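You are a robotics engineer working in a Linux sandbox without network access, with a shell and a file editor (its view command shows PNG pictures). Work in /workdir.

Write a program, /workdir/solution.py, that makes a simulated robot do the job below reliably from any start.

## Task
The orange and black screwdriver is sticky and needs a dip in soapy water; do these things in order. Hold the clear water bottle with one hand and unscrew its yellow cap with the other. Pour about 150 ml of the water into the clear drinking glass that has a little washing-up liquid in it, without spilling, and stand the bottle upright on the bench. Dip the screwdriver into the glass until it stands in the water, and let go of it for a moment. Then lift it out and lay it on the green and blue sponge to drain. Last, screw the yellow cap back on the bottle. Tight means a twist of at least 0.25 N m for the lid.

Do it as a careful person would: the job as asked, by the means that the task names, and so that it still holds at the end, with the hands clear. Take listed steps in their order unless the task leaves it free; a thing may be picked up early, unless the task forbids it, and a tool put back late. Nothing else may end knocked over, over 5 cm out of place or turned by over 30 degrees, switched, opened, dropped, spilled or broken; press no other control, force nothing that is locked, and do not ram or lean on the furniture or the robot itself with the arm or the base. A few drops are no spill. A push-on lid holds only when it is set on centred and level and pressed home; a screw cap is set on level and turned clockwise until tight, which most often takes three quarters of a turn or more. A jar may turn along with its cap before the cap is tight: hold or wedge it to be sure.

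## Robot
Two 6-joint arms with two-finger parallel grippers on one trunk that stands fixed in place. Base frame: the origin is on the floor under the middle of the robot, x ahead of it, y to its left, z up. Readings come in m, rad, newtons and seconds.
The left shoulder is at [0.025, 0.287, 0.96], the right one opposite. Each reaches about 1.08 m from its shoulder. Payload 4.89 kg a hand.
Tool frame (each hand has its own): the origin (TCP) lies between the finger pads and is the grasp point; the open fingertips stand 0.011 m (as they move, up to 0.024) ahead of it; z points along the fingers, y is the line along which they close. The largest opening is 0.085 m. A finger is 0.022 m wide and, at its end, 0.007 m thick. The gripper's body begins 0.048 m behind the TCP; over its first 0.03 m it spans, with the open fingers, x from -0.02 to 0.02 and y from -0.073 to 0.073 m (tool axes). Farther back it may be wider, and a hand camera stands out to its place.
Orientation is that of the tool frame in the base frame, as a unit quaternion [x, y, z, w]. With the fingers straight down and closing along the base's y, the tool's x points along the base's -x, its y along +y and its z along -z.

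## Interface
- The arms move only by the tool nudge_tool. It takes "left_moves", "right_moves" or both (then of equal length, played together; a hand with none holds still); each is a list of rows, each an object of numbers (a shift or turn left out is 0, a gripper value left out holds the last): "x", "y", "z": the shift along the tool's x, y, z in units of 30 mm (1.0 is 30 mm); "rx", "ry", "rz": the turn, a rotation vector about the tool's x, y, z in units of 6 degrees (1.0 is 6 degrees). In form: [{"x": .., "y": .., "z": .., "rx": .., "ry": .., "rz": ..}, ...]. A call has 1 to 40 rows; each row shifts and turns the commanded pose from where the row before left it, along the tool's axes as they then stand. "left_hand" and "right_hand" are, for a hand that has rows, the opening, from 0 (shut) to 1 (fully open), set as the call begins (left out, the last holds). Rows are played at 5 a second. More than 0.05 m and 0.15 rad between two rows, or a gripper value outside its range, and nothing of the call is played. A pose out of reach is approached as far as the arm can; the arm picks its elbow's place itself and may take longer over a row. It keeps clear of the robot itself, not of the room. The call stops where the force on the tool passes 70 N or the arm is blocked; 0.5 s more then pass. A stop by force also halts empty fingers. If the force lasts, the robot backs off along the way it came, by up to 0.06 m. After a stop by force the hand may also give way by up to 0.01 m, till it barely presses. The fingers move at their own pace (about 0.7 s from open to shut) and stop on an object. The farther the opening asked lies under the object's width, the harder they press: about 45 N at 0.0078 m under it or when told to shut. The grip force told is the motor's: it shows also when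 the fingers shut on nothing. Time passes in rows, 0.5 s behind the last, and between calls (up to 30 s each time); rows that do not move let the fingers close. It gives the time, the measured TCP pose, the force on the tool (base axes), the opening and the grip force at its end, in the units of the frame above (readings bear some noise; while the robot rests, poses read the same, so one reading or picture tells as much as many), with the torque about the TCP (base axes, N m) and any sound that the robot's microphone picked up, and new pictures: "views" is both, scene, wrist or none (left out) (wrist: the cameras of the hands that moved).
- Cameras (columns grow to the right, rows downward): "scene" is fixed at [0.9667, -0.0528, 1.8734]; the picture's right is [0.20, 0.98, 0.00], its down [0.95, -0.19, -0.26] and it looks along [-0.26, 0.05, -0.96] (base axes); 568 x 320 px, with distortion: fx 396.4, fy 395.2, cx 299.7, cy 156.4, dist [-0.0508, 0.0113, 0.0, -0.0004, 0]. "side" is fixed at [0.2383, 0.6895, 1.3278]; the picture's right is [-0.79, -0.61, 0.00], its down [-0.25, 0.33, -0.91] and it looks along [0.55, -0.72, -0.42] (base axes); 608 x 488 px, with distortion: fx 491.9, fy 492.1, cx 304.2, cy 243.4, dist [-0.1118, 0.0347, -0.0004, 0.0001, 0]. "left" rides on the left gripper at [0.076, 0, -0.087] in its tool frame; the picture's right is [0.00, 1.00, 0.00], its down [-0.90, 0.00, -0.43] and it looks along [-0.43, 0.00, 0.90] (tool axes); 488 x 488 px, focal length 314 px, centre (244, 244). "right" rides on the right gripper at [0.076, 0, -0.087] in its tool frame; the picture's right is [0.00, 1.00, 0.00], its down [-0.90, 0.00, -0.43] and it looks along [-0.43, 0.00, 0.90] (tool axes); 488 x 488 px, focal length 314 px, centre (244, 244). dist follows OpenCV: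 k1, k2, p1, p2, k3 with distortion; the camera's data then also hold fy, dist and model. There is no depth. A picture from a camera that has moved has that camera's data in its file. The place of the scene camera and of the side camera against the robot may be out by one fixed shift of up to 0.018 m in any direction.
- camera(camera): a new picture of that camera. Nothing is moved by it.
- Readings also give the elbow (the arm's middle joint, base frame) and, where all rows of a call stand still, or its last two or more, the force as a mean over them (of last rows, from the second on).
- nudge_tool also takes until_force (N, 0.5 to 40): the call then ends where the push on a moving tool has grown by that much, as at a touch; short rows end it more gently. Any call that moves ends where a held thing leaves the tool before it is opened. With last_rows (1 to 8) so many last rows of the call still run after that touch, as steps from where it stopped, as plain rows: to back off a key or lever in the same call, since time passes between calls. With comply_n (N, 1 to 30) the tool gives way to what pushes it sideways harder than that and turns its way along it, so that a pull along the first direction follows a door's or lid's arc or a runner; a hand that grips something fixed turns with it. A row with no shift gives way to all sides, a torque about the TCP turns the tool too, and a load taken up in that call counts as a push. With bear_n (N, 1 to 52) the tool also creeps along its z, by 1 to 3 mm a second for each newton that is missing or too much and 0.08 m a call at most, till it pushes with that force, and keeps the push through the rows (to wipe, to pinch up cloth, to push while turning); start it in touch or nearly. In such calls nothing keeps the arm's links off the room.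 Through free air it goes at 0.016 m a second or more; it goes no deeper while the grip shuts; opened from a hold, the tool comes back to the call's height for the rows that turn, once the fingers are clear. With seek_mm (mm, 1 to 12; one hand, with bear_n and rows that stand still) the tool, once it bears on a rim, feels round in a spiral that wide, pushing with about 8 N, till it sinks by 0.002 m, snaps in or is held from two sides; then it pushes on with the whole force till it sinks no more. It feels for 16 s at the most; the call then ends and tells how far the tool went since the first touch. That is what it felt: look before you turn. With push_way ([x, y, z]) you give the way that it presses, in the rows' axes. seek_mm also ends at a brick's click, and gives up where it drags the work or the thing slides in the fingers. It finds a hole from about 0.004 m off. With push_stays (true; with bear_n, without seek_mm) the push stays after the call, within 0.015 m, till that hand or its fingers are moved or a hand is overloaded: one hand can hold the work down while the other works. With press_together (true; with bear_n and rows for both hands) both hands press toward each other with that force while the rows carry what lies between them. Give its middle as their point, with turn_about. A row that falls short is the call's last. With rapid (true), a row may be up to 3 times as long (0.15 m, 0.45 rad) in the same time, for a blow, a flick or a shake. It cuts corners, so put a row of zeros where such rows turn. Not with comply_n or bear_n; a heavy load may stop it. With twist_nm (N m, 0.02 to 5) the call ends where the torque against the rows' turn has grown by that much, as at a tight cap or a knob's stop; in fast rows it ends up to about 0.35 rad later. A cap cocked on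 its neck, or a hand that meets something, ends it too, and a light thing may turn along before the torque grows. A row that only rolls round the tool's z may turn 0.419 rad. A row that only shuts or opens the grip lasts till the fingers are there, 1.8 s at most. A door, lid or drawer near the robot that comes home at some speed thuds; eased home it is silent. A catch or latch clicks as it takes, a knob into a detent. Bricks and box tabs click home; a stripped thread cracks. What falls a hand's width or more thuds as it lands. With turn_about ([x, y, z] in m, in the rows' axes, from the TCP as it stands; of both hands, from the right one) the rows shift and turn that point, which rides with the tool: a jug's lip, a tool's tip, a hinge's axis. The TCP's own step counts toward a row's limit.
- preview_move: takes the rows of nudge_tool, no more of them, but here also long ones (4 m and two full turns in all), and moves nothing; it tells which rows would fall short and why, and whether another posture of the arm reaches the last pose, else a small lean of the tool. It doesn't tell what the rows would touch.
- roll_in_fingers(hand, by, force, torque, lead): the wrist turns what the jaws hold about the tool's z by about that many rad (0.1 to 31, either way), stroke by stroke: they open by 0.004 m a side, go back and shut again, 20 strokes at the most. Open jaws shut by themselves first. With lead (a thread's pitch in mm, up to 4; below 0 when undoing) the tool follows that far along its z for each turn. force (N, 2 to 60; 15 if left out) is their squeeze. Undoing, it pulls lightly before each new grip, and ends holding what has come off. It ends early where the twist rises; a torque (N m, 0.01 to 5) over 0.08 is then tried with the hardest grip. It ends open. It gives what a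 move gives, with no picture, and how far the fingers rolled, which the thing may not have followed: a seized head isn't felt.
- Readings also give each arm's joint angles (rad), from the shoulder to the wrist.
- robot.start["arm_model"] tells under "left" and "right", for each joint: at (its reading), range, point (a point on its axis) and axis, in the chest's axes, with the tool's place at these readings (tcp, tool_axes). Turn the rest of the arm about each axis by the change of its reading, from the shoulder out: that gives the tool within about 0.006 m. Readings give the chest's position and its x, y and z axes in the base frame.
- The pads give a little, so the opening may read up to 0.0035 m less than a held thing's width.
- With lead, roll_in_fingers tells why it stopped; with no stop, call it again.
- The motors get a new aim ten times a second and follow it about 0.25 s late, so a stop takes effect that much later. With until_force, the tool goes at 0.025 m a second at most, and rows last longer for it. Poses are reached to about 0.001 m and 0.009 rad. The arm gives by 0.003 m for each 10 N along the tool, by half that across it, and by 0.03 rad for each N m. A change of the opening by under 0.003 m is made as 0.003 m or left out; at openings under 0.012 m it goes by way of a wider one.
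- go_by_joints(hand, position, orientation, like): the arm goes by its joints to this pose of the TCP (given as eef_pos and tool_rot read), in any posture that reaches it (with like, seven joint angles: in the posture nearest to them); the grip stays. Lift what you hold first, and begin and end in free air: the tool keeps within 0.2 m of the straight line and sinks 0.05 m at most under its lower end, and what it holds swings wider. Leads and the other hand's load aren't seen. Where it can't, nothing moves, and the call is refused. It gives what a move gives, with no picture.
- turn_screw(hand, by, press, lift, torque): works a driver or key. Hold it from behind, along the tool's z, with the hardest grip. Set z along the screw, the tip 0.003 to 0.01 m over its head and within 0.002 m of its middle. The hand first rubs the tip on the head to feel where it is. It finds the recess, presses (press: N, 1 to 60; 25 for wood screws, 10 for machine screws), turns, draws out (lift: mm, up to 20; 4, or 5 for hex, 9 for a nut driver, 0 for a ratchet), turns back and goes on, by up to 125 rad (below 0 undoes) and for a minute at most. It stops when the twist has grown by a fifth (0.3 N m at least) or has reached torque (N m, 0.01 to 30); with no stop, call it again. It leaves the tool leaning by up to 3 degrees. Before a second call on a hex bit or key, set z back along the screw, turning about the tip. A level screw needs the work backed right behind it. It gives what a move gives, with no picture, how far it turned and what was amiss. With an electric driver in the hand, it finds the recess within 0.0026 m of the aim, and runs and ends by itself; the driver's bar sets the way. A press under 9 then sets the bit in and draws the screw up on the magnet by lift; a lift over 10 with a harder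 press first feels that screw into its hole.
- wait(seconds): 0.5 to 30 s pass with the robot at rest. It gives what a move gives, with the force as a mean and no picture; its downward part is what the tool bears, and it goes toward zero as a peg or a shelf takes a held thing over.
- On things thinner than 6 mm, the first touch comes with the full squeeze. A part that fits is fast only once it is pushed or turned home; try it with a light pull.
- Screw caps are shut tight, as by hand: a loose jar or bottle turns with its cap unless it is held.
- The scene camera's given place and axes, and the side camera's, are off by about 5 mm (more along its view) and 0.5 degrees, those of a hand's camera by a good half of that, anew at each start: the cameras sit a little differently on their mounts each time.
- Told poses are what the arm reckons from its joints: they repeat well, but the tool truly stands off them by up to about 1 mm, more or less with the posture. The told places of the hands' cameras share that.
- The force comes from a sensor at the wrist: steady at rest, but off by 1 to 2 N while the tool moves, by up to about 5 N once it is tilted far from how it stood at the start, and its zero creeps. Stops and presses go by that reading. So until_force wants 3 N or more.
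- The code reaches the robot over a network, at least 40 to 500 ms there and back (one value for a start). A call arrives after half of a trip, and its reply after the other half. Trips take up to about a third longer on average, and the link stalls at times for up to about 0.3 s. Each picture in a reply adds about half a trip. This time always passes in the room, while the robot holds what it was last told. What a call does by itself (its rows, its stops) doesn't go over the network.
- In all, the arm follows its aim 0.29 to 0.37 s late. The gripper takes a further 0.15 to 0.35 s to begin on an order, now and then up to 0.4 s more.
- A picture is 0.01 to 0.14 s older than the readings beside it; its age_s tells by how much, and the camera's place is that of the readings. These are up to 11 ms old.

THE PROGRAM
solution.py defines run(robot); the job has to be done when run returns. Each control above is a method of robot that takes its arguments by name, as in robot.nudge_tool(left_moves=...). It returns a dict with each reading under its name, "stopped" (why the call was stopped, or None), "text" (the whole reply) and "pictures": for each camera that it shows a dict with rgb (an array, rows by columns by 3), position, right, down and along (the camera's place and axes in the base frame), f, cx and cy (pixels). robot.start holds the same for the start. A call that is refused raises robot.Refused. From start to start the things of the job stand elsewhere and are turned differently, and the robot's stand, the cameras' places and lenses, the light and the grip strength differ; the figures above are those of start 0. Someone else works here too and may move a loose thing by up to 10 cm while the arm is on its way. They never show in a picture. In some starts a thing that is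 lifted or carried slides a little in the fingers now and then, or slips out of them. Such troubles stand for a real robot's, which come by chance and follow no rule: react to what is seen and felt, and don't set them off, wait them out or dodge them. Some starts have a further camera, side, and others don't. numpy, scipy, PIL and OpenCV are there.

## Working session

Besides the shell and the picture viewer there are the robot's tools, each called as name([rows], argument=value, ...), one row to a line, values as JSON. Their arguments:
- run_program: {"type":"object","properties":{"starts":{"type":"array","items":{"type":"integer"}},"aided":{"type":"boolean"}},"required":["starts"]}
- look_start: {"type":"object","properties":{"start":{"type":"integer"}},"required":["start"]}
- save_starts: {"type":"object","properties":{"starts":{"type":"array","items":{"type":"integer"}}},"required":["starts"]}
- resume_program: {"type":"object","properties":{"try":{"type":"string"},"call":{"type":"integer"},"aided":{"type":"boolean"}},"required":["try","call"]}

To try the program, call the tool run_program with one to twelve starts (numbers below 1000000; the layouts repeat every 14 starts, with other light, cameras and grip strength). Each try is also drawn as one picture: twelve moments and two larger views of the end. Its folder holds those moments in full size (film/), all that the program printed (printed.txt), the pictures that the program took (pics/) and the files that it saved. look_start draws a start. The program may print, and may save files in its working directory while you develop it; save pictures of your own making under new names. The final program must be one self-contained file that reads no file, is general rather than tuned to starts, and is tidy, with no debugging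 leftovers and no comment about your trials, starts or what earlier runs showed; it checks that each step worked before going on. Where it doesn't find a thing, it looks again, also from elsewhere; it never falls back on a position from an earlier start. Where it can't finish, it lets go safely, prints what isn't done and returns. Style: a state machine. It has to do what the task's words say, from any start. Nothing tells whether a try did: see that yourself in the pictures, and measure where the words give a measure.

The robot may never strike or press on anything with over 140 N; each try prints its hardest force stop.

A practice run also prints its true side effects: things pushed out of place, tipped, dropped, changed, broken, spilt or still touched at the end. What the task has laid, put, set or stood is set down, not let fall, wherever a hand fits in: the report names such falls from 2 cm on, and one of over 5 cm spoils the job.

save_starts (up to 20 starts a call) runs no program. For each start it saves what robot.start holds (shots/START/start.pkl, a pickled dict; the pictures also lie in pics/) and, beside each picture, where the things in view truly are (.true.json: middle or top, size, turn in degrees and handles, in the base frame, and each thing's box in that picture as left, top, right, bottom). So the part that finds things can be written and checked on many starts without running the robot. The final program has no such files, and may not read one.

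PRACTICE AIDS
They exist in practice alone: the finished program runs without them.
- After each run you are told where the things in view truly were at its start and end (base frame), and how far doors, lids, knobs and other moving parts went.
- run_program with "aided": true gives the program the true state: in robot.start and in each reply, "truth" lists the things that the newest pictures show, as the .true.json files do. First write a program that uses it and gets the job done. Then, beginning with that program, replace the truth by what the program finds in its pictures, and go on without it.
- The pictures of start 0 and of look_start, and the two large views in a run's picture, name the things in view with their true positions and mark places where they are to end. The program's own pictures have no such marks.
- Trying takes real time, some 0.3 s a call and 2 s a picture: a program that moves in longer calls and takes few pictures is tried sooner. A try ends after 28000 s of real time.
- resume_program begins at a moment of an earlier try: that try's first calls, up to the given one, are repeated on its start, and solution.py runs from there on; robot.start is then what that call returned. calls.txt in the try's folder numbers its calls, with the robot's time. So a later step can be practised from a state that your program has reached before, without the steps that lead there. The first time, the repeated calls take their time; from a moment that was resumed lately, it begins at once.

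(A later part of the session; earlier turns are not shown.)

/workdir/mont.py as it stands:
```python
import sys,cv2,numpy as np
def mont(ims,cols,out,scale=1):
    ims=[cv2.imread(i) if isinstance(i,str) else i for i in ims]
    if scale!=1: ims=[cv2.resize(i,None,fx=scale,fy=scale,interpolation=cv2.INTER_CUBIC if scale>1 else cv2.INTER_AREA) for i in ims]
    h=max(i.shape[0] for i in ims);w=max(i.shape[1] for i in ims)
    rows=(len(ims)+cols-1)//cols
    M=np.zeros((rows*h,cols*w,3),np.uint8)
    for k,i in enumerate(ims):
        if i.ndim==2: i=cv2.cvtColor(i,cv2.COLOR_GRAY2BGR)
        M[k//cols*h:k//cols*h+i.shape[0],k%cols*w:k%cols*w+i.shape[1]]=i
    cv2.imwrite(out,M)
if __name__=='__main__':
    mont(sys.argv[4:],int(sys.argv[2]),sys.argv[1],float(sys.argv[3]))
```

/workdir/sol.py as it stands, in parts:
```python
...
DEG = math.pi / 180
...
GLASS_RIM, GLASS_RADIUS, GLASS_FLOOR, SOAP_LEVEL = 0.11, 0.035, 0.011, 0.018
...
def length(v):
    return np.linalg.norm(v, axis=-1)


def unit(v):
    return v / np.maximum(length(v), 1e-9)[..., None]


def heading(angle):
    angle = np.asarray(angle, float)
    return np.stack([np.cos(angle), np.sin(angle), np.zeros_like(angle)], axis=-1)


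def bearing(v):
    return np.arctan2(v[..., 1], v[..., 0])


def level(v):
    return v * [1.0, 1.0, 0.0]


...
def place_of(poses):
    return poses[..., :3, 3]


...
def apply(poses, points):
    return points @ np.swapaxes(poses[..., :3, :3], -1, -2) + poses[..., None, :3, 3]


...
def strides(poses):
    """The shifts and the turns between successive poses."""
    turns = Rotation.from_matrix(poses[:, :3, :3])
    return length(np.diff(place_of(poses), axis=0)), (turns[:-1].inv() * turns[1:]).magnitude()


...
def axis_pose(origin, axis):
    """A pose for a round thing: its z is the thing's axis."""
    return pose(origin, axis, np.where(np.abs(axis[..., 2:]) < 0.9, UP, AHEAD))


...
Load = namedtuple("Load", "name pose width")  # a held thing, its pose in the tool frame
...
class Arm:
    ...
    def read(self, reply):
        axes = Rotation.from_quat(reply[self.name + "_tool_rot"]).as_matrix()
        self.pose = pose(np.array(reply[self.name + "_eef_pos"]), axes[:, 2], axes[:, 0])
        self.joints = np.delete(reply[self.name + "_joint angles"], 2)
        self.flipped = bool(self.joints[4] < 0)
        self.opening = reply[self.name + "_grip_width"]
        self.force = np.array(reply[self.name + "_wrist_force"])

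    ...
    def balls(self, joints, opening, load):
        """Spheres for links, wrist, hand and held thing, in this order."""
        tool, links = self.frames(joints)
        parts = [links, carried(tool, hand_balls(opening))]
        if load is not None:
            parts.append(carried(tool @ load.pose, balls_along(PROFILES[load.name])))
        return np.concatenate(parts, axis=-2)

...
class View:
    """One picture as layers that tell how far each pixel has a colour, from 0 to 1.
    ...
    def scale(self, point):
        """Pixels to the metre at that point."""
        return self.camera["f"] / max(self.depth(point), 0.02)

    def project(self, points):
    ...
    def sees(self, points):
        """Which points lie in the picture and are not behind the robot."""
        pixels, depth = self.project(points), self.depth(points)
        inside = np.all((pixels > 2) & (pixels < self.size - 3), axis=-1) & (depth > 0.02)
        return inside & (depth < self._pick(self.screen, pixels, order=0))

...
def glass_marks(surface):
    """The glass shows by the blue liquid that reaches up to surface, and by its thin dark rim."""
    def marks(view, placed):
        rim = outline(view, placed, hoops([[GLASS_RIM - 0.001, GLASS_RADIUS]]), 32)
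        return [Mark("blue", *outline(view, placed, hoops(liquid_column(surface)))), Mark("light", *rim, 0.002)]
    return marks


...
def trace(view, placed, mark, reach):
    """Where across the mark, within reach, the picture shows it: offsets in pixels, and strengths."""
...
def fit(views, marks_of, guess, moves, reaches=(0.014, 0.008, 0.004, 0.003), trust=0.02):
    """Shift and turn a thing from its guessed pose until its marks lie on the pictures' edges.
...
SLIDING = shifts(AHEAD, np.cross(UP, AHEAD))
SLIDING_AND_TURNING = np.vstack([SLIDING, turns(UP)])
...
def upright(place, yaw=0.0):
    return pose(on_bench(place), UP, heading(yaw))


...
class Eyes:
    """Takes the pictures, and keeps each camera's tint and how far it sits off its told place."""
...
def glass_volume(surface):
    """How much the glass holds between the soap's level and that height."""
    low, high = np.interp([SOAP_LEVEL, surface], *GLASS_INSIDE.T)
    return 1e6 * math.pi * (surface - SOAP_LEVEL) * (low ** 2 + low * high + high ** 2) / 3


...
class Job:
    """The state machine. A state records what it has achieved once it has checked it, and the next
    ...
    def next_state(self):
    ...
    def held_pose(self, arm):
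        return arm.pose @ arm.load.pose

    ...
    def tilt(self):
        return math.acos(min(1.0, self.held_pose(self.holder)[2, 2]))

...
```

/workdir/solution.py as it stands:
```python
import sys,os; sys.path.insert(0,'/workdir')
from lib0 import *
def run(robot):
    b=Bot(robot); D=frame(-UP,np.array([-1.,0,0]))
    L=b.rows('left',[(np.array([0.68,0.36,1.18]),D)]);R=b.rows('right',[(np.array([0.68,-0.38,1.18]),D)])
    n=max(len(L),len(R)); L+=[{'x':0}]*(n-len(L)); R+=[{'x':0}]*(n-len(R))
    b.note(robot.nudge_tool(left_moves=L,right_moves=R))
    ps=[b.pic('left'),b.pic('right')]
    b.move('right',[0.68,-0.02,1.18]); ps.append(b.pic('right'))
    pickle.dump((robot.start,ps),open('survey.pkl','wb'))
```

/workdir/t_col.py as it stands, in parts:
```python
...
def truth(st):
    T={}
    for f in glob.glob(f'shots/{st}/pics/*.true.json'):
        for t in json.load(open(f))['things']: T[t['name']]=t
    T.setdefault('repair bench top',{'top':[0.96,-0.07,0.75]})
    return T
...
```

```bash
cd /workdir && df -h . | tail -1 && cat > src/dev.py <<'E'
# ---- development hooks (not part of the final program)
import pickle, time, traceback
np.set_printoptions(precision=4, suppress=True, linewidth=200)
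STOP_AT = None
LOG = []
TRUE = {}
KEY = {"bottle": "water bottle", "glass": "drinking glass", "driver": "cross screwdriver", "sponge": "sponge", "cap": "lid"}
FILE = open("log.txt", "w")
JOB = []
def log(*a):
    print(*a, file=FILE, flush=True)
_print = print
def print(*a, **k):
    _print(*a, **k)
    if "file" not in k: _print(*a, file=FILE, flush=True)
NCALL = [0]
class Spy:
    def __init__(s, robot): s.r = robot; s.start = robot.start; s.Refused = robot.Refused
    def __getattr__(s, name):
        def f(**k):
            NCALL[0] += 1
            rep = getattr(s.r, name)(**k)
            if name == "camera":
                TRUE.clear()
                for t in rep.get("truth", []): TRUE[t["name"]] = t
                return rep
            h = k.get("hand") or ("left" if "left_moves" in k else "right")
            log(f"   #{NCALL[0]} t={rep['t']:.1f} {name} {h}", {a: (len(b) if isinstance(b, list) else b) for a, b in k.items() if a not in ("hand","position","orientation","like")},
                np.round(rep[h + "_eef_pos"], 4), "F", np.round(rep[h + "_wrist_force"], 1), "w", rep[h + "_grip_width"], rep["stopped"] or "")
            if name == "roll_in_fingers": log("      ", {a: rep[a] for a in rep if a in ("fingers rolled", "strokes")}, rep[h + "_ft_torque"])
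            extra = [l for l in rep["text"].split("\n") if any(w in l.lower() for w in ("sound", "heard", "short", "thud", "crack", "click"))]
            if extra: log("      TEXT", extra)
            return rep
        return f
_view = Eyes.view
def view(self, camera):
    v = _view(self, camera)
    j = JOB[0]
    LOG.append(dict(camera=camera, cam={k: x for k, x in v.camera.items() if k != "rgb"}, tint=v.tint, truth=dict(TRUE), things=dict(j.things),
                    screens=np.vstack([a.balls(a.joints, a.opening, None) for a in self.rig.arms]), state=j.next_state().name, surface=j.surface,
                    arms=[(a.pose, a.opening, a.load and tuple(a.load)) for a in self.rig.arms], capped=j.capped, rest=j.driver_rest))
    log(f"   view {len(LOG) - 1} {camera}")
    pickle.dump(LOG, open("views.pkl", "wb"))
    return v
Eyes.view = view
def error(name, P):
    t = TRUE.get(KEY[name])
    if not t: return ""
    c = place_of(P) + {"bottle": 0.1065, "glass": 0.055, "driver": 0.102, "sponge": 0.016, "cap": 0.0065}[name] * P[:3, 2]
    return f"err {np.round((c - t['centre']) * 1000, 1)} tilt {t.get('tilt')}"
_locate = locate
def locate(views, guesses, marks, moves, last=None):
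    P = _locate(views, guesses, marks, moves, last)
    if P is not None: log("   locate q", [round(float(fit([v], marks, P, moves).quality), 2) for v in views])
    return P
_spot = Job.spot
def spot(self, name, views):
    b = self.things[name]; P = _spot(self, name, views)
    log("   spot", name, place_of(P), "moved", np.round(place_of(P - b) * 1000, 1), error(name, P))
    return P
Job.spot = spot
_inspect = Job.inspect
def inspect(self, arm, views):
    b = self.held_pose(arm); ok = _inspect(self, arm, views); P = self.held_pose(arm)
    log("   inspect", arm.load.name, ok, "moved", np.round(place_of(P - b) * 1000, 1), "deg", round(float(strides(np.stack([b, P]))[1][0] / DEG), 1), "before", error(arm.load.name, b), "after", error(arm.load.name, P))
    return ok
Job.inspect = inspect
_level = water_level
def water_level(*a):
    h = _level(*a); log(f"   level {h:.4f} ml {glass_volume(h):.0f} tilt {JOB[0].tilt() / DEG:.1f}"); return h
_next = Job.next_state
class Stop(Exception): pass
def run(robot):
    job = Job(Spy(robot)); JOB.append(job)
    for st in State:
        if hasattr(job, st.value):
            def wrap(f=getattr(job, st.value), st=st):
                if st.name == STOP_AT: raise Stop
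                try: f()
                finally:
                    pickle.dump(dict(n=NCALL[0], job={k: v for k, v in job.__dict__.items() if k in ("missing","driver_rest","surface","capped","opened","poured","stood","dipped","drained","tight","clear")}, things=job.things, edge=job.bench.edge,
                                     room=None if job.bench.room is None else job.bench.room.astype(np.float16), tints=job.eyes.tints, offsets=job.eyes.offsets, loads=[a.load and tuple(a.load) for a in job.rig.arms]), open(f"state{NCALL[0]}.pkl", "wb"))
                    log(f" after {st.name} #{NCALL[0]} cpu {time.process_time():.0f}", {n: place_of(P)[:2].round(3).tolist() for n, P in job.things.items()})
            setattr(job, st.value, wrap)
    if RESUME:
        s = pickle.loads(RESUME); job.__dict__.update(s["job"]); job.things.update(s["things"]); job.bench.edge = s["edge"]; job.bench.room = s["room"].astype(float)
        job.eyes.tints, job.eyes.offsets = s["tints"], s["offsets"]
        for a, l in zip(job.rig.arms, s["loads"]): a.load = l and Load(*l)
        NCALL[0] = s["n"]
    try: job.run()
    except Stop: pass
    except Exception: print(traceback.format_exc())
RESUME = None
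E
cat > build.py <<'E'
"""build.py [final | dev [stop=STATE] [resume=runs/.../stateN.pkl]]"""
import glob,sys,zlib,base64
src=''.join(open(f).read() for f in sorted(glob.glob('/workdir/src/[0-9]_*.py')))
open('/workdir/sol.py','w').write(src)
mode=sys.argv[1] if len(sys.argv)>1 else None
if mode=='final': open('/workdir/solution.py','w').write(src)
elif mode:
    dev=open(f'/workdir/src/{mode}.py').read()
    for a in sys.argv[2:]:
        k,v=a.split('=')
        if k=='stop': dev+=f'STOP_AT = {v!r}\n'
        if k=='resume': dev+=f'import zlib,base64\nRESUME = zlib.decompress(base64.b64decode({base64.b64encode(zlib.compress(open(v,"rb").read()))!r}))\n'
    open('/workdir/solution.py','w').write(src+'\n\n'+dev)
E
python3 build.py dev stop=HOLD_BOTTLE
```

```text
/dev/vda        252G  1.6G   80G   2% /
```

run_program(starts=[0,1,2,3], aided=true)

```text
start 0: the program ran to its end; ended at 23 s after 13 calls; force stops 0; side effects: none; picture: runs/008_start0/film.png
truly, at the start (base frame, m): water bottle middle [0.816, 0.039, 0.856], turned 134.0 degrees; drinking glass middle [0.871, -0.215, 0.805], turned -4.0 degrees; repair bench top top [1.01, -0.07, 0.75], turned 0.0 degrees; cross screwdriver middle [0.737, -0.384, 0.765], turned 3.0 degrees; sponge middle [0.849, 0.367, 0.766]; lid middle [0.816, 0.039, 0.96], turned 134.0 degrees
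truly, at the end (base frame, m): water bottle middle [0.816, 0.039, 0.856], turned 134.0 degrees; drinking glass middle [0.871, -0.215, 0.805], turned -4.0 degrees; repair bench top top [1.01, -0.07, 0.75], turned 0.0 degrees; cross screwdriver middle [0.737, -0.384, 0.765], turned 3.0 degrees; sponge middle [0.849, 0.367, 0.766]
SURVEY
HOLD_BOTTLE

start 1: the program ran to its end; ended at 20 s after 13 calls; force stops 0; side effects: none; picture: runs/008_start1/film.png
truly, at the start (base frame, m): water bottle middle [0.719, 0.374, 0.856], turned -88.0 degrees; drinking glass middle [0.722, 0.049, 0.805], turned 94.0 degrees; repair bench top top [0.96, 0.03, 0.75], turned 0.0 degrees; cross screwdriver middle [0.733, -0.352, 0.765], turned -94.0 degrees; sponge middle [0.614, 0.402, 0.766]; lid middle [0.719, 0.374, 0.96], turned -88.0 degrees; tape rewind key middle [0.907, 0.478, 0.794], slid to -0.0 (shut 0.0, open 0.004); tape play key middle [0.905, 0.512, 0.794], slid to -0.0 (shut 0.0, open 0.004); tape stop key middle [0.909, 0.444, 0.794], slid to -0.0 (shut 0.0, open 0.004); tape record key middle [0.903, 0.545, 0.794], slid to -0.0 (shut 0.0, open 0.004); tape volume knob middle [0.942, 0.441, 0.796], turned to 0.0 degrees (shut 0.0, open 270.0); cassette middle [0.88, 0.33, 0.754], turned -94.0 degrees; tape recorder lid middle [0.994, 0.499, 0.804], turned to -0.0 degrees (shut 0.0, open 100.0)
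truly, at the end (base frame, m): water bottle middle [0.719, 0.374, 0.856], turned -88.0 degrees; drinking glass middle [0.722, 0.049, 0.805], turned 94.0 degrees; repair bench top top [0.96, 0.03, 0.75], turned 0.0 degrees; cross screwdriver middle [0.733, -0.352, 0.765], turned -94.0 degrees; sponge middle [0.614, 0.402, 0.766]; lid middle [0.719, 0.374, 0.96], turned -88.0 degrees
truly, parts that move: tape rewind key slides from 0 (shut) to 4 (open) mm: -0 at the start, -0 to -0 on the way, -0 at the end; tape play key slides from 0 (shut) to 4 (open) mm: -0 at the start, -0 to -0 on the way, -0 at the end; tape stop key slides from 0 (shut) to 4 (open) mm: -0 at the start, -0 to -0 on the way, -0 at the end; tape record key slides from 0 (shut) to 4 (open) mm: -0 at the start, -0 to -0 on the way, -0 at the end; tape volume knob turns from 0 (shut) to 270 (open) degrees: 0 at the start, 0 to 0 on the way, 0 at the end; tape recorder lid turns from 0 (shut) to 100 (open) degrees: -0 at the start, -0 to -0 on the way, -0 at the end
SURVEY
HOLD_BOTTLE

start 2: the program ran to its end; ended at 20 s after 13 calls; force stops 0; side effects: none; picture: runs/008_start2/film.png
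truly, at the start (base frame, m): water bottle middle [0.765, 0.049, 0.856], turned -13.0 degrees; drinking glass middle [0.661, -0.035, 0.805], turned 100.0 degrees; repair bench top top [0.96, -0.02, 0.75], turned 0.0 degrees; cross screwdriver middle [0.779, -0.346, 0.765], turned -5.0 degrees; sponge middle [0.675, 0.251, 0.766]; lid middle [0.765, 0.049, 0.96], turned -13.0 degrees
truly, at the end (base frame, m): water bottle middle [0.765, 0.049, 0.856], turned -13.0 degrees; drinking glass middle [0.661, -0.035, 0.805], turned 100.0 degrees; repair bench top top [0.96, -0.02, 0.75], turned 0.0 degrees; cross screwdriver middle [0.779, -0.346, 0.765], turned -5.0 degrees; sponge middle [0.675, 0.251, 0.766]
truly, parts that move: tape stop key slides from 0 (shut) to 4 (open) mm: -0 at the start, -0 to -0 on the way, -0 at the end
SURVEY
HOLD_BOTTLE

start 3: the program ran to its end; ended at 24 s after 13 calls; force stops 0; side effects: none; picture: runs/008_start3/film.png
truly, at the start (base frame, m): water bottle middle [0.673, 0.114, 0.856], turned 173.0 degrees; drinking glass middle [0.795, 0.015, 0.805], turned 122.0 degrees; repair bench top top [0.96, -0.07, 0.75], turned 0.0 degrees; cross screwdriver middle [0.67, -0.482, 0.765], turned 61.0 degrees; sponge middle [0.778, 0.366, 0.766]; lid middle [0.673, 0.114, 0.96], turned 173.0 degrees
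truly, at the end (base frame, m): water bottle middle [0.673, 0.114, 0.856], turned 173.0 degrees; drinking glass middle [0.795, 0.015, 0.805], turned 122.0 degrees; repair bench top top [0.96, -0.07, 0.75], turned 0.0 degrees; cross screwdriver middle [0.67, -0.482, 0.765], turned 61.0 degrees; sponge middle [0.778, 0.366, 0.766]; lid middle [0.673, 0.114, 0.96], turned 173.0 degrees
truly, parts that move: tape rewind key slides from 0 (shut) to 4 (open) mm: -0 at the start, -0 to -0 on the way, -0 at the end; tape play key slides from 0 (shut) to 4 (open) mm: -0 at the start, -0 to -0 on the way, -0 at the end; tape stop key slides from 0 (shut) to 4 (open) mm: -0 at the start, -0 to -0 on the way, -0 at the end
SURVEY
HOLD_BOTTLE
```

run_program(starts=[4,5,6,7,8,9,10,11,12,13], aided=true)

```text
start 4: the program ran to its end; ended at 25 s after 13 calls; force stops 0; side effects: none; picture: runs/009_start4/film.png
truly, at the start (base frame, m): water bottle middle [0.613, -0.12, 0.856], turned -134.0 degrees; drinking glass middle [0.801, -0.139, 0.805], turned 172.0 degrees; repair bench top top [0.96, -0.07, 0.75], turned 0.0 degrees; cross screwdriver middle [0.847, -0.401, 0.765], turned -92.0 degrees; sponge middle [0.755, 0.381, 0.766]; lid middle [0.613, -0.12, 0.96], turned -134.0 degrees
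truly, at the end (base frame, m): water bottle middle [0.613, -0.12, 0.856], turned -134.0 degrees; drinking glass middle [0.801, -0.139, 0.805], turned 172.0 degrees; repair bench top top [0.96, -0.07, 0.75], turned 0.0 degrees; cross screwdriver middle [0.847, -0.401, 0.765], turned -92.0 degrees; sponge middle [0.755, 0.381, 0.766]; lid middle [0.613, -0.12, 0.96], turned -134.0 degrees
truly, parts that move: tape rewind key slides from 0 (shut) to 4 (open) mm: -0 at the start, -0 to -0 on the way, -0 at the end; tape play key slides from 0 (shut) to 4 (open) mm: -0 at the start, -0 to -0 on the way, -0 at the end; tape stop key slides from 0 (shut) to 4 (open) mm: -0 at the start, -0 to -0 on the way, -0 at the end
SURVEY
HOLD_BOTTLE

start 5: the program ran to its end; ended at 21 s after 13 calls; force stops 0; side effects: none; picture: runs/009_start5/film.png
truly, at the start (base frame, m): water bottle middle [0.824, 0.109, 0.856], turned 145.0 degrees; drinking glass middle [0.881, -0.206, 0.805], turned 40.0 degrees; repair bench top top [1.01, -0.07, 0.75], turned 0.0 degrees; cross screwdriver middle [0.782, -0.572, 0.765], turned 157.0 degrees; sponge middle [0.772, 0.256, 0.766]; lid middle [0.824, 0.109, 0.96], turned 145.0 degrees
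truly, at the end (base frame, m): water bottle middle [0.824, 0.109, 0.856], turned 145.0 degrees; drinking glass middle [0.881, -0.206, 0.805], turned 40.0 degrees; repair bench top top [1.01, -0.07, 0.75], turned 0.0 degrees; cross screwdriver middle [0.782, -0.572, 0.765], turned 157.0 degrees; sponge middle [0.772, 0.256, 0.766]
SURVEY
HOLD_BOTTLE

start 6: the program ran to its end; ended at 49 s after 26 calls; force stops 0; side effects: none; picture: runs/009_start6/film.png
truly, at the start (base frame, m): water bottle middle [0.606, 0.185, 0.856], turned 91.0 degrees; drinking glass middle [0.756, -0.038, 0.805], turned -110.0 degrees; repair bench top top [0.96, -0.02, 0.75], turned 0.0 degrees; cross screwdriver middle [0.66, -0.378, 0.765], turned 152.0 degrees; sponge middle [0.77, 0.517, 0.766]; lid middle [0.606, 0.185, 0.96], turned 91.0 degrees
truly, at the end (base frame, m): water bottle middle [0.606, 0.185, 0.856], turned 91.0 degrees; drinking glass middle [0.756, -0.038, 0.805], turned -110.0 degrees; repair bench top top [0.96, -0.02, 0.75], turned 0.0 degrees; cross screwdriver middle [0.66, -0.378, 0.765], turned 152.0 degrees; sponge middle [0.77, 0.517, 0.766]; lid middle [0.606, 0.185, 0.96], turned 91.0 degrees
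truly, parts that move: tape stop key slides from 0 (shut) to 4 (open) mm: -0 at the start, -0 to -0 on the way, -0 at the end; tape rewind key slides from 0 (shut) to 4 (open) mm: -0 at the start, -0 to -0 on the way, -0 at the end; tape play key slides from 0 (shut) to 4 (open) mm: -0 at the start, -0 to -0 on the way, -0 at the end; tape record key slides from 0 (shut) to 4 (open) mm: -0 at the start, -0 to -0 on the way, -0 at the end; tape volume knob turns from 0 (shut) to 270 (open) degrees: 0 at the start, 0 to 0 on the way, 0 at the end
SURVEY
  setback: not found: driver
SURVEY
HOLD_BOTTLE

start 7: the program ran to its end; ended at 21 s after 13 calls; force stops 0; side effects: none; picture: runs/009_start7/film.png
truly, at the start (base frame, m): water bottle middle [0.753, 0.303, 0.856], turned 88.0 degrees; drinking glass middle [0.795, -0.005, 0.805], turned 101.0 degrees; cross screwdriver middle [0.699, -0.493, 0.765], turned 61.0 degrees; sponge middle [0.688, 0.502, 0.766]; lid middle [0.753, 0.303, 0.96], turned 88.0 degrees
truly, at the end (base frame, m): water bottle middle [0.753, 0.303, 0.856], turned 88.0 degrees; drinking glass middle [0.795, -0.005, 0.805], turned 101.0 degrees; repair bench top top [0.96, -0.02, 0.75], turned 0.0 degrees; cross screwdriver middle [0.699, -0.493, 0.765], turned 61.0 degrees; sponge middle [0.688, 0.502, 0.766]; lid middle [0.753, 0.303, 0.96], turned 88.0 degrees
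truly, parts that move: tape stop key slides from 0 (shut) to 4 (open) mm: -0 at the start, -0 to -0 on the way, -0 at the end
SURVEY
HOLD_BOTTLE

start 8: the program ran to its end; ended at 26 s after 13 calls; force stops 0; side effects: none; picture: runs/009_start8/film.png
truly, at the start (base frame, m): water bottle middle [0.717, 0.088, 0.856], turned 33.0 degrees; drinking glass middle [0.797, -0.182, 0.805], turned -22.0 degrees; repair bench top top [0.96, -0.02, 0.75], turned 0.0 degrees; cross screwdriver middle [0.753, -0.076, 0.765], turned 168.0 degrees; sponge middle [0.801, 0.425, 0.766]; lid middle [0.717, 0.088, 0.96], turned 33.0 degrees
truly, at the end (base frame, m): water bottle middle [0.717, 0.088, 0.856], turned 33.0 degrees; drinking glass middle [0.797, -0.182, 0.805], turned -22.0 degrees; repair bench top top [0.96, -0.02, 0.75], turned 0.0 degrees; cross screwdriver middle [0.753, -0.076, 0.765], turned 168.0 degrees; sponge middle [0.801, 0.425, 0.766]
truly, parts that move: tape stop key slides from 0 (shut) to 4 (open) mm: -0 at the start, -0 to -0 on the way, -0 at the end
SURVEY
HOLD_BOTTLE

start 9: the program ran to its end; ended at 24 s after 13 calls; force stops 0; side effects: none; picture: runs/009_start9/film.png
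truly, at the start (base frame, m): water bottle middle [0.779, 0.077, 0.856], turned -174.0 degrees; drinking glass middle [0.79, -0.205, 0.805], turned -164.0 degrees; repair bench top top [0.96, -0.07, 0.75], turned 0.0 degrees; cross screwdriver middle [0.68, -0.339, 0.765], turned -9.0 degrees; sponge middle [0.79, 0.298, 0.766]; lid middle [0.779, 0.077, 0.96], turned -174.0 degrees
truly, at the end (base frame, m): water bottle middle [0.779, 0.077, 0.856], turned -174.0 degrees; drinking glass middle [0.79, -0.205, 0.805], turned -164.0 degrees; repair bench top top [0.96, -0.07, 0.75], turned 0.0 degrees; cross screwdriver middle [0.68, -0.339, 0.765], turned -9.0 degrees; sponge middle [0.79, 0.298, 0.766]
truly, parts that move: tape rewind key slides from 0 (shut) to 4 (open) mm: -0 at the start, -0 to -0 on the way, -0 at the end; tape play key slides from 0 (shut) to 4 (open) mm: -0 at the start, -0 to -0 on the way, -0 at the end
SURVEY
HOLD_BOTTLE

start 10: the program ran to its end; ended at 23 s after 13 calls; force stops 0; side effects: none; picture: runs/009_start10/film.png
truly, at the start (base frame, m): water bottle middle [0.631, 0.225, 0.856], turned -68.0 degrees; drinking glass middle [0.69, -0.219, 0.805], turned -48.0 degrees; repair bench top top [0.96, -0.02, 0.75], turned 0.0 degrees; cross screwdriver middle [0.778, -0.372, 0.765], turned -33.0 degrees; sponge middle [0.727, 0.061, 0.766]; lid middle [0.631, 0.225, 0.96], turned -68.0 degrees
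truly, at the end (base frame, m): water bottle middle [0.631, 0.225, 0.856], turned -68.0 degrees; drinking glass middle [0.69, -0.219, 0.805], turned -48.0 degrees; repair bench top top [0.96, -0.02, 0.75], turned 0.0 degrees; cross screwdriver middle [0.778, -0.372, 0.765], turned -33.0 degrees; sponge middle [0.727, 0.061, 0.766]; lid middle [0.631, 0.225, 0.96], turned -68.0 degrees
truly, parts that move: tape stop key slides from 0 (shut) to 4 (open) mm: -0 at the start, -0 to -0 on the way, -0 at the end
SURVEY
HOLD_BOTTLE

start 11: the program ran to its end; ended at 20 s after 13 calls; force stops 0; side effects: none; picture: runs/009_start11/film.png
truly, at the start (base frame, m): water bottle middle [0.714, 0.102, 0.856], turned -109.0 degrees; drinking glass middle [0.851, -0.066, 0.805], turned -5.0 degrees; repair bench top top [1.01, -0.02, 0.75], turned 0.0 degrees; cross screwdriver middle [0.857, -0.336, 0.765], turned -139.0 degrees; sponge middle [0.701, 0.351, 0.766]; lid middle [0.714, 0.102, 0.96], turned -110.0 degrees
truly, at the end (base frame, m): water bottle middle [0.714, 0.102, 0.856], turned -109.0 degrees; drinking glass middle [0.851, -0.066, 0.805], turned -5.0 degrees; repair bench top top [1.01, -0.02, 0.75], turned 0.0 degrees; cross screwdriver middle [0.857, -0.336, 0.765], turned -139.0 degrees; sponge middle [0.701, 0.351, 0.766]; lid middle [0.714, 0.102, 0.96], turned -110.0 degrees
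SURVEY
HOLD_BOTTLE

start 12: the program ran to its end; ended at 24 s after 13 calls; force stops 0; side effects: none; picture: runs/009_start12/film.png
truly, at the start (base frame, m): water bottle middle [0.68, 0.235, 0.856], turned 38.0 degrees; drinking glass middle [0.783, 0.078, 0.805], turned -62.0 degrees; repair bench top top [1.01, -0.02, 0.75], turned 0.0 degrees; cross screwdriver middle [0.722, -0.472, 0.765], turned -56.0 degrees; sponge middle [0.732, 0.393, 0.766]; lid middle [0.68, 0.235, 0.96], turned 38.0 degrees
truly, at the end (base frame, m): water bottle middle [0.68, 0.235, 0.856], turned 38.0 degrees; drinking glass middle [0.783, 0.078, 0.805], turned -62.0 degrees; repair bench top top [1.01, -0.02, 0.75], turned 0.0 degrees; cross screwdriver middle [0.722, -0.472, 0.765], turned -56.0 degrees; sponge middle [0.732, 0.393, 0.766]; lid middle [0.68, 0.235, 0.96], turned 38.0 degrees
SURVEY
HOLD_BOTTLE

start 13: the program ran to its end; ended at 22 s after 13 calls; force stops 0; side effects: none; picture: runs/009_start13/film.png
truly, at the start (base frame, m): water bottle middle [0.622, 0.032, 0.856], turned -122.0 degrees; drinking glass middle [0.691, -0.252, 0.805], turned 20.0 degrees; repair bench top top [0.96, -0.07, 0.75], turned 0.0 degrees; cross screwdriver middle [0.722, -0.431, 0.765], turned 106.0 degrees; sponge middle [0.636, 0.387, 0.766]; lid middle [0.622, 0.032, 0.96], turned -122.0 degrees
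truly, at the end (base frame, m): water bottle middle [0.622, 0.032, 0.856], turned -122.0 degrees; drinking glass middle [0.691, -0.252, 0.805], turned 20.0 degrees; repair bench top top [0.96, -0.07, 0.75], turned 0.0 degrees; cross screwdriver middle [0.722, -0.431, 0.765], turned 106.0 degrees; sponge middle [0.636, 0.387, 0.766]
truly, parts that move: tape rewind key slides from 0 (shut) to 4 (open) mm: -0 at the start, -0 to -0 on the way, -0 at the end; tape play key slides from 0 (shut) to 4 (open) mm: -0 at the start, -0 to -0 on the way, -0 at the end; tape stop key slides from 0 (shut) to 4 (open) mm: -0 at the start, -0 to -0 on the way, -0 at the end
SURVEY
HOLD_BOTTLE
```

```bash
cd /workdir && cat runs/008_start0/log.txt; ls runs/008_start0 runs/008_start0/pics; head -5 runs/008_start0/calls.txt
```

```text
SURVEY
   #1 t=1.0 nudge_tool left {'left_moves': 1, 'left_hand': 1.0} [0.5393 0.1542 1.1684] F [0.  0.2 0.1] w 0.0851 
   #2 t=4.0 nudge_tool left {'left_moves': 10} [0.6793 0.3703 1.1801] F [ 0.2 -0.2 -0.2] w 0.0851 
   view 0 left
   #4 t=7.3 nudge_tool left {'left_moves': 10} [0.6795 0.0988 1.179 ] F [0.1 0.3 0. ] w 0.0851 
   view 1 left
   #6 t=11.2 nudge_tool left {'left_moves': 13} [0.52   0.4407 1.1708] F [0.5 0.2 0.5] w 0.0851 
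   #7 t=12.3 nudge_tool right {'right_moves': 1, 'right_hand': 1.0} [ 0.5206 -0.206   1.1857] F [ 0.1 -0.3  0. ] w 0.0851 
   #8 t=15.1 nudge_tool right {'right_moves': 9} [ 0.6798 -0.3707  1.1798] F [-0.4 -0.3  0.4] w 0.0851 
   view 2 right
   #10 t=18.4 nudge_tool right {'right_moves': 10} [ 0.6816 -0.0991  1.1794] F [-0.7 -0.9 -0.1] w 0.0851 
   view 3 right
   #12 t=22.3 nudge_tool right {'right_moves': 13} [ 0.5195 -0.4405  1.1699] F [-0.2 -0.3 -0.1] w 0.0851 
   view 4 scene
   locate q [0.0, 0.8, 0.0, 0.86, 1.0]
   locate q [1.0]
   locate q [0.0, 0.66, 0.74, 0.51, 0.69]
   locate q [0.69]
   locate q [0.98, 1.0, 0.0, 0.0, 1.0]
   locate q [1.0]
   locate q [0.0, 0.0, 0.7, 0.69, 0.53]
 after SURVEY #13 cpu 3 {'bottle': [0.819, 0.042], 'glass': [0.872, -0.213], 'sponge': [0.855, 0.367], 'driver': [0.635, -0.386]}
HOLD_BOTTLE
runs/008_start0:
calls.txt
film
film.png
log.txt
pics
printed.txt
solution.py
state13.pkl
views.pkl

runs/008_start0/pics:
000_left.json
000_left.png
000_right.json
000_right.png
000_scene.json
000_scene.png
000_side.json
000_side.png
003_left.json
003_left.png
006_left.json
006_left.png
011_right.json
011_right.png
014_right.json
014_right.png
016_scene.json
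016_scene.png
1 1.0 s nudge_tool
2 4.0 s nudge_tool
3 4.2 s camera
4 7.3 s nudge_tool
5 7.5 s camera
```

```bash
cd /workdir && cat > dv.py <<'E'
"""offline helpers: load(run) -> list of (View, meta); overlay(view, marks, pose)"""
from sol import *
import pickle,glob,sys,time
from mont import mont
from t_col import truth
np.set_printoptions(precision=3,suppress=True,linewidth=200)
KEY = {"bottle": "water bottle", "glass": "drinking glass", "driver": "cross screwdriver", "sponge": "sponge", "cap": "lid"}
def metas(run): return pickle.load(open(run+'/views.pkl','rb'))
def load(run,which=None):
    L=metas(run); fs=[f for f in sorted(glob.glob(run+'/pics/*.png')) if not f.split('/')[-1].startswith('000')]
    fs=fs[len(fs)-len(L):]
    out=[]
    for i,(m,f) in enumerate(zip(L,fs)):
        if which is not None and i not in which: continue
        assert m['camera'] in f,(i,f)
        m['i']=i; m['file']=f
        out.append((View(dict(m['cam'],rgb=cv2.imread(f)[...,::-1].copy()),m['tint'],m['screens']),m))
    return out
def true_pose(name,t):
    c=np.array(t['centre'])
    if name=='driver':
        a=heading(t['yaw']*DEG)
        if t.get('handles'): a=unit(c-np.array(t['handles'][0])) if t.get('tilt',0)>3 else a
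        return axis_pose(c-0.102*a,a)
    if name=='sponge':
        k=np.array(t['corners']); e=[level(k[(i+1)%4]-k[i]) for i in range(4)]; return upright(c,bearing(max(e,key=length)))
    return upright(c)
def overlay(v,marks,P,size=260,half=0.075,centre=None,layer=None):
    c=place_of(P)+0.05*P[:3,2] if centre is None else centre
    uv=v.project(c[None])[0]; k=size/(2*half*v.scale(c))
    M=np.array([[k,0,size/2-k*uv[0]],[0,k,size/2-k*uv[1]]])
    src=v.camera['rgb'][...,::-1] if layer is None else cv2.cvtColor((v.layers[layer].clip(0,1)*255).astype(np.uint8),cv2.COLOR_GRAY2BGR)
    im=cv2.warpAffine(np.ascontiguousarray(src),M,(size,size),flags=cv2.INTER_CUBIC)
    if layer is None: im=cv2.convertScaleAbs(im,alpha=1.4)
    for m in (marks(v,P) if marks else []):
        seen=v.sees(apply(P,m.points)); off,st=trace(v,P,m,0.003)
        for p,s,o,g,n in zip(v.project(apply(P,m.points)),seen,off,st,m.normals):
            q=(M@np.append(p,1)); col=(255,0,0) if not s else (0,255,0) if g>0.4 else (0,255,255) if g>0.15 else (0,0,255)
            cv2.circle(im,(int(q[0]*8),int(q[1]*8)),8,col,-1,cv2.LINE_AA,3)
    return im
def survey_run(st): return glob.glob(f'runs/00[89]_start{st}')[0]
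E
python3 - <<'E'
from dv import *
ims=[]
for st in (0,4,6,8,11,13):
    V=load(survey_run(st)); T=truth(st)
    for name,marks,mv,half in (('glass',glass_marks(SOAP_LEVEL),SLIDING,0.075),('driver',driver_marks,SLIDING_AND_TURNING,0.11)):
        P=true_pose(name,T[KEY[name]])
        ok=[v for v,m in V[:4] if v.sees(place_of(P)[None]+0.05*P[:3,2])[0]]
        ok.sort(key=lambda v:length(v.place-place_of(P)))
        for v in ok[:1]+[V[4][0]]:
            s=fit([v],marks,P,mv); im=overlay(v,marks,s.pose,310,half,place_of(P)+(0.1 if name=='driver' else .05)*P[:3,2]); cv2.putText(im,f'{st} q{s.quality:.2f}',(3,15),0,.5,(255,255,255)); ims.append(im)
ims=[ims[i*4+j] for j in range(4) for i in range(6)]
mont(ims,6,'v/a.png')
E
```

```text
(no output)
```

View /workdir/v/a.png

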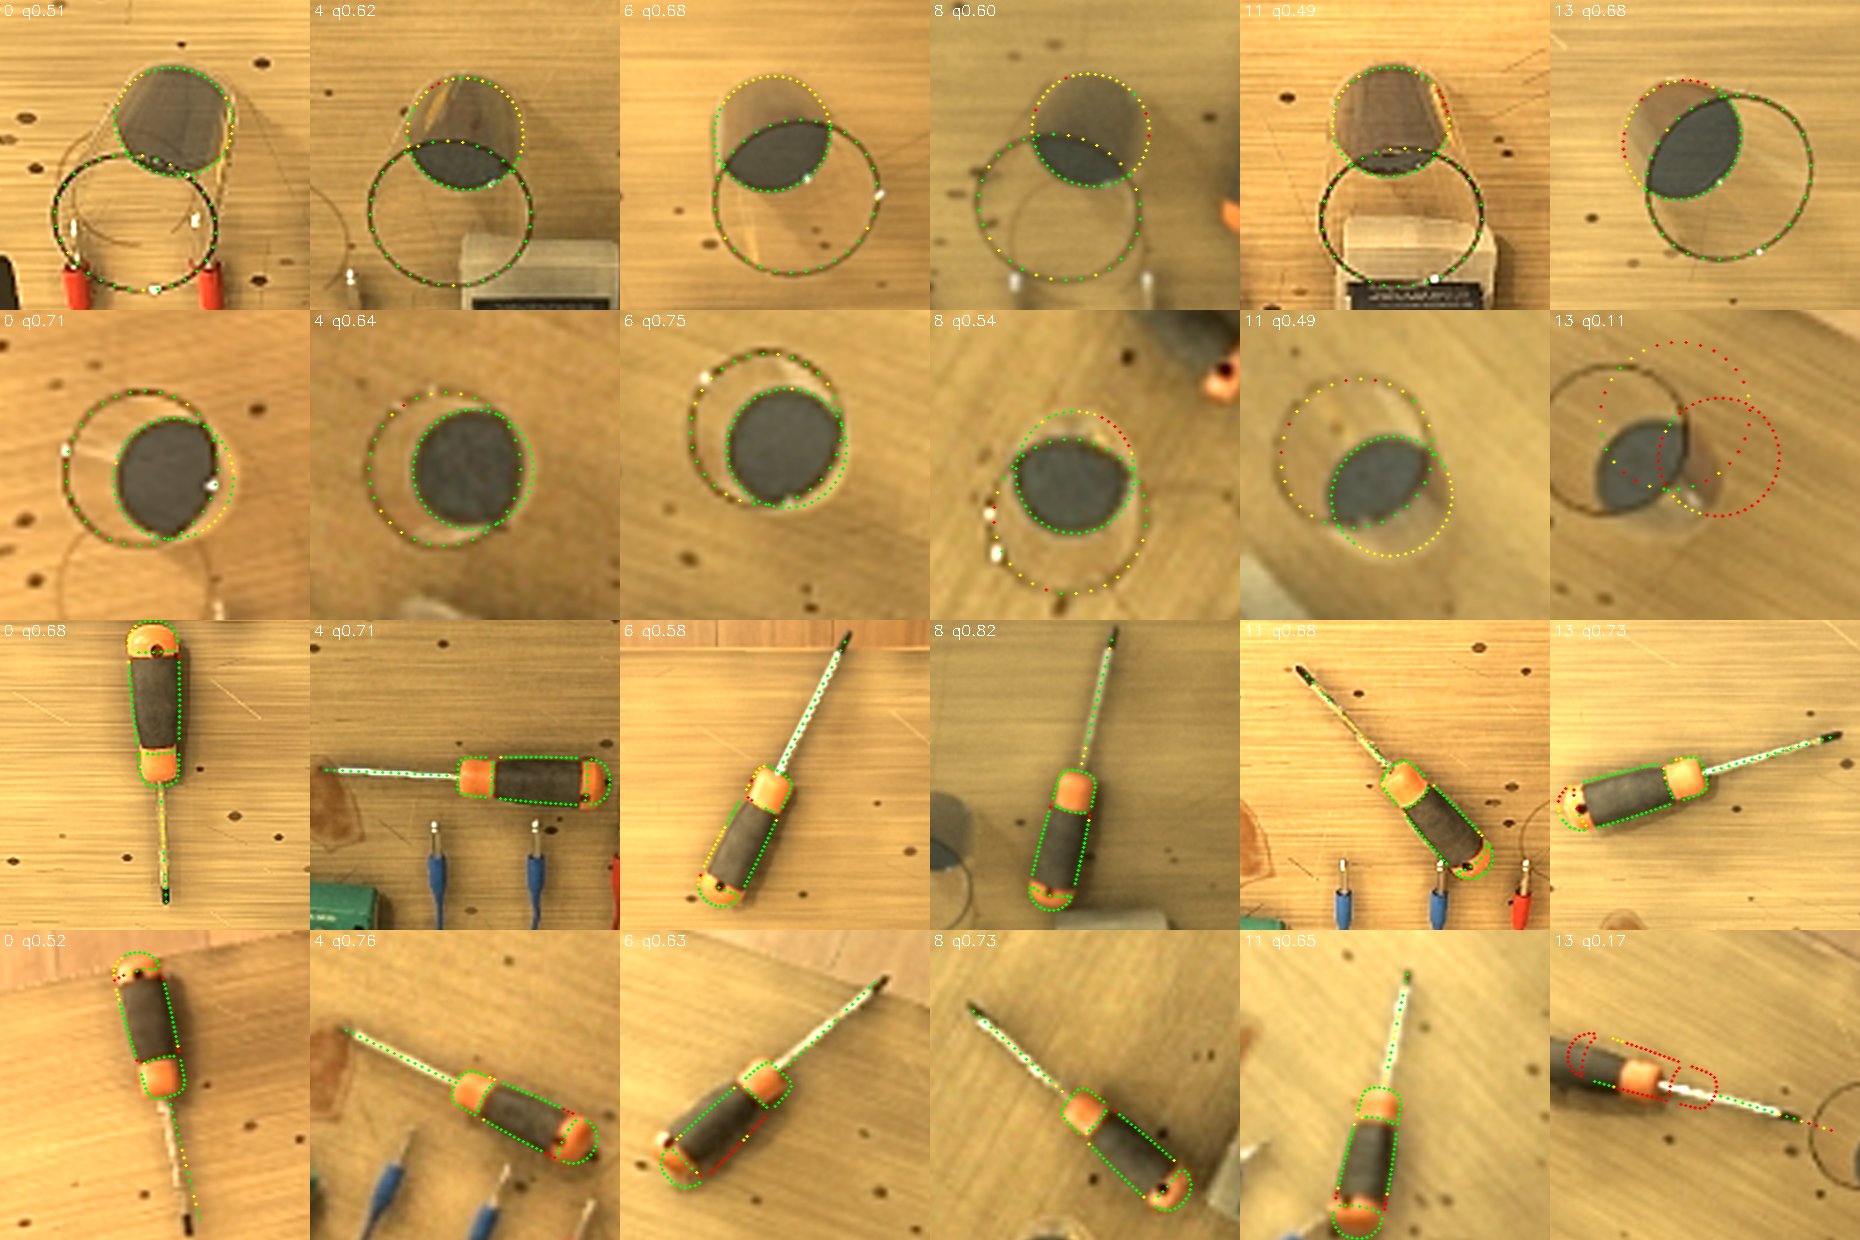

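```bash
cd /workdir && python3 - <<'E'
from dv import *
import collections
R=collections.defaultdict(list)
for st in range(14):
    V=load(survey_run(st))[:4]; T=truth(st)
    for name,marks,mv in (('glass',glass_marks(SOAP_LEVEL),SLIDING),('driver',driver_marks,SLIDING_AND_TURNING),('bottle',capped_marks,SLIDING),('sponge',sponge_marks,SLIDING_AND_TURNING)):
        P=true_pose(name,T[KEY[name]])
        for v,m in V:
            s=fit([v],marks,P,mv)
            if s.quality<0.4: continue
            R[name,'err'].append(np.append(place_of(s.pose-P)[:2]*1000,s.quality))
            for k,mk in enumerate(marks(v,s.pose)):
                seen=v.sees(apply(s.pose,mk.points)); off,g=trace(v,s.pose,mk,0.004); off=off/v.scale(apply(s.pose,mk.points).mean(0))*1000
                for p,o,gg,se in zip(mk.points,off,g,seen):
                    if se: R[name,k,mk.layer,round(p[2]*100)/100 if name!='driver' or k<2 else 0].append((o,gg))
for k in sorted(R,key=str):
    a=np.array(R[k])
    if k[1]=='err': print(k,a.mean(0),a.std(0),np.abs(a).max(0))
    else: print(k,len(a),np.percentile(a[a[:,1]>0.2,0],[15,50,85]),'str',np.percentile(a[:,1],[10,50]))
E
```

```text
('bottle', 'err') [ 0.606 -0.109  0.794] [2.715 2.718 0.135] [5.665 4.917 1.   ]
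('bottle', 0, 'yellow', 0.2) 608 [-1.933 -0.659  0.473] str [0.512 0.754]
('bottle', 0, 'yellow', 0.21) 687 [-1.218 -0.4    0.449] str [0.637 0.799]
('bottle', 0, 'yellow', 0.22) 10 [-1.464  0.258  1.497] str [0.478 0.677]
('driver', 'err') [ 0.766 -1.413  0.667] [3.835 3.826 0.095] [8.947 9.136 0.821]
('driver', 0, 'orange', 0.0) 219 [-3.867 -1.432  0.071] str [0.293 0.731]
('driver', 0, 'orange', 0.01) 167 [-1.286  0.678  2.344] str [0.388 0.747]
('driver', 0, 'orange', 0.09) 135 [-1.236 -0.112  1.   ] str [0.376 0.711]
('driver', 0, 'orange', 0.1) 184 [-2.015  0.025  1.058] str [0.378 0.715]
('driver', 0, 'orange', 0.11) 152 [-3.906 -1.267  0.27 ] str [0.496 0.716]
('driver', 1, 'black', 0.02) 55 [-4.222 -2.641 -0.739] str [0.    0.324]
('driver', 1, 'black', 0.03) 145 [-2.524 -1.202 -0.267] str [0.16  0.532]
('driver', 1, 'black', 0.04) 147 [-2.714 -0.959 -0.081] str [0.378 0.603]
('driver', 1, 'black', 0.05) 135 [-2.604 -0.971  0.032] str [0.354 0.593]
('driver', 1, 'black', 0.06) 141 [-2.253 -0.691  0.425] str [0.413 0.63 ]
('driver', 1, 'black', 0.07) 149 [-3.542 -1.425 -0.205] str [0.304 0.636]
('driver', 1, 'black', 0.08) 55 [-4.    -3.168 -0.842] str [0.   0.38]
('driver', 2, 'orange', 0) 182 [1.397 3.735 4.332] str [0.13  0.574]
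('driver', 3, 'orange', 0) 182 [0.213 1.709 3.777] str [0.131 0.611]
('driver', 4, 'light', 0) 400 [-1.187  0.005  1.178] str [0.326 0.653]
('glass', 'err') [0.087 0.25  0.644] [2.983 2.963 0.079] [5.542 7.125 0.866]
('glass', 0, 'blue', 0.01) 919 [-3.175 -1.01   0.687] str [0.172 0.448]
('glass', 0, 'blue', 0.02) 1168 [-3.793 -2.053  0.147] str [0.319 0.615]
('glass', 1, 'light', 0.11) 1203 [-1.157  0.116  1.035] str [0.323 0.594]
('sponge', 'err') [0.654 1.062 0.954] [3.605 2.854 0.098] [6.893 7.132 1.   ]
('sponge', 0, 'green', 0.02) 612 [-0.351  0.228  1.01 ] str [0.83  0.892]
('sponge', 0, 'green', 0.03) 765 [-0.221  0.614  1.517] str [0.78  0.835]
```

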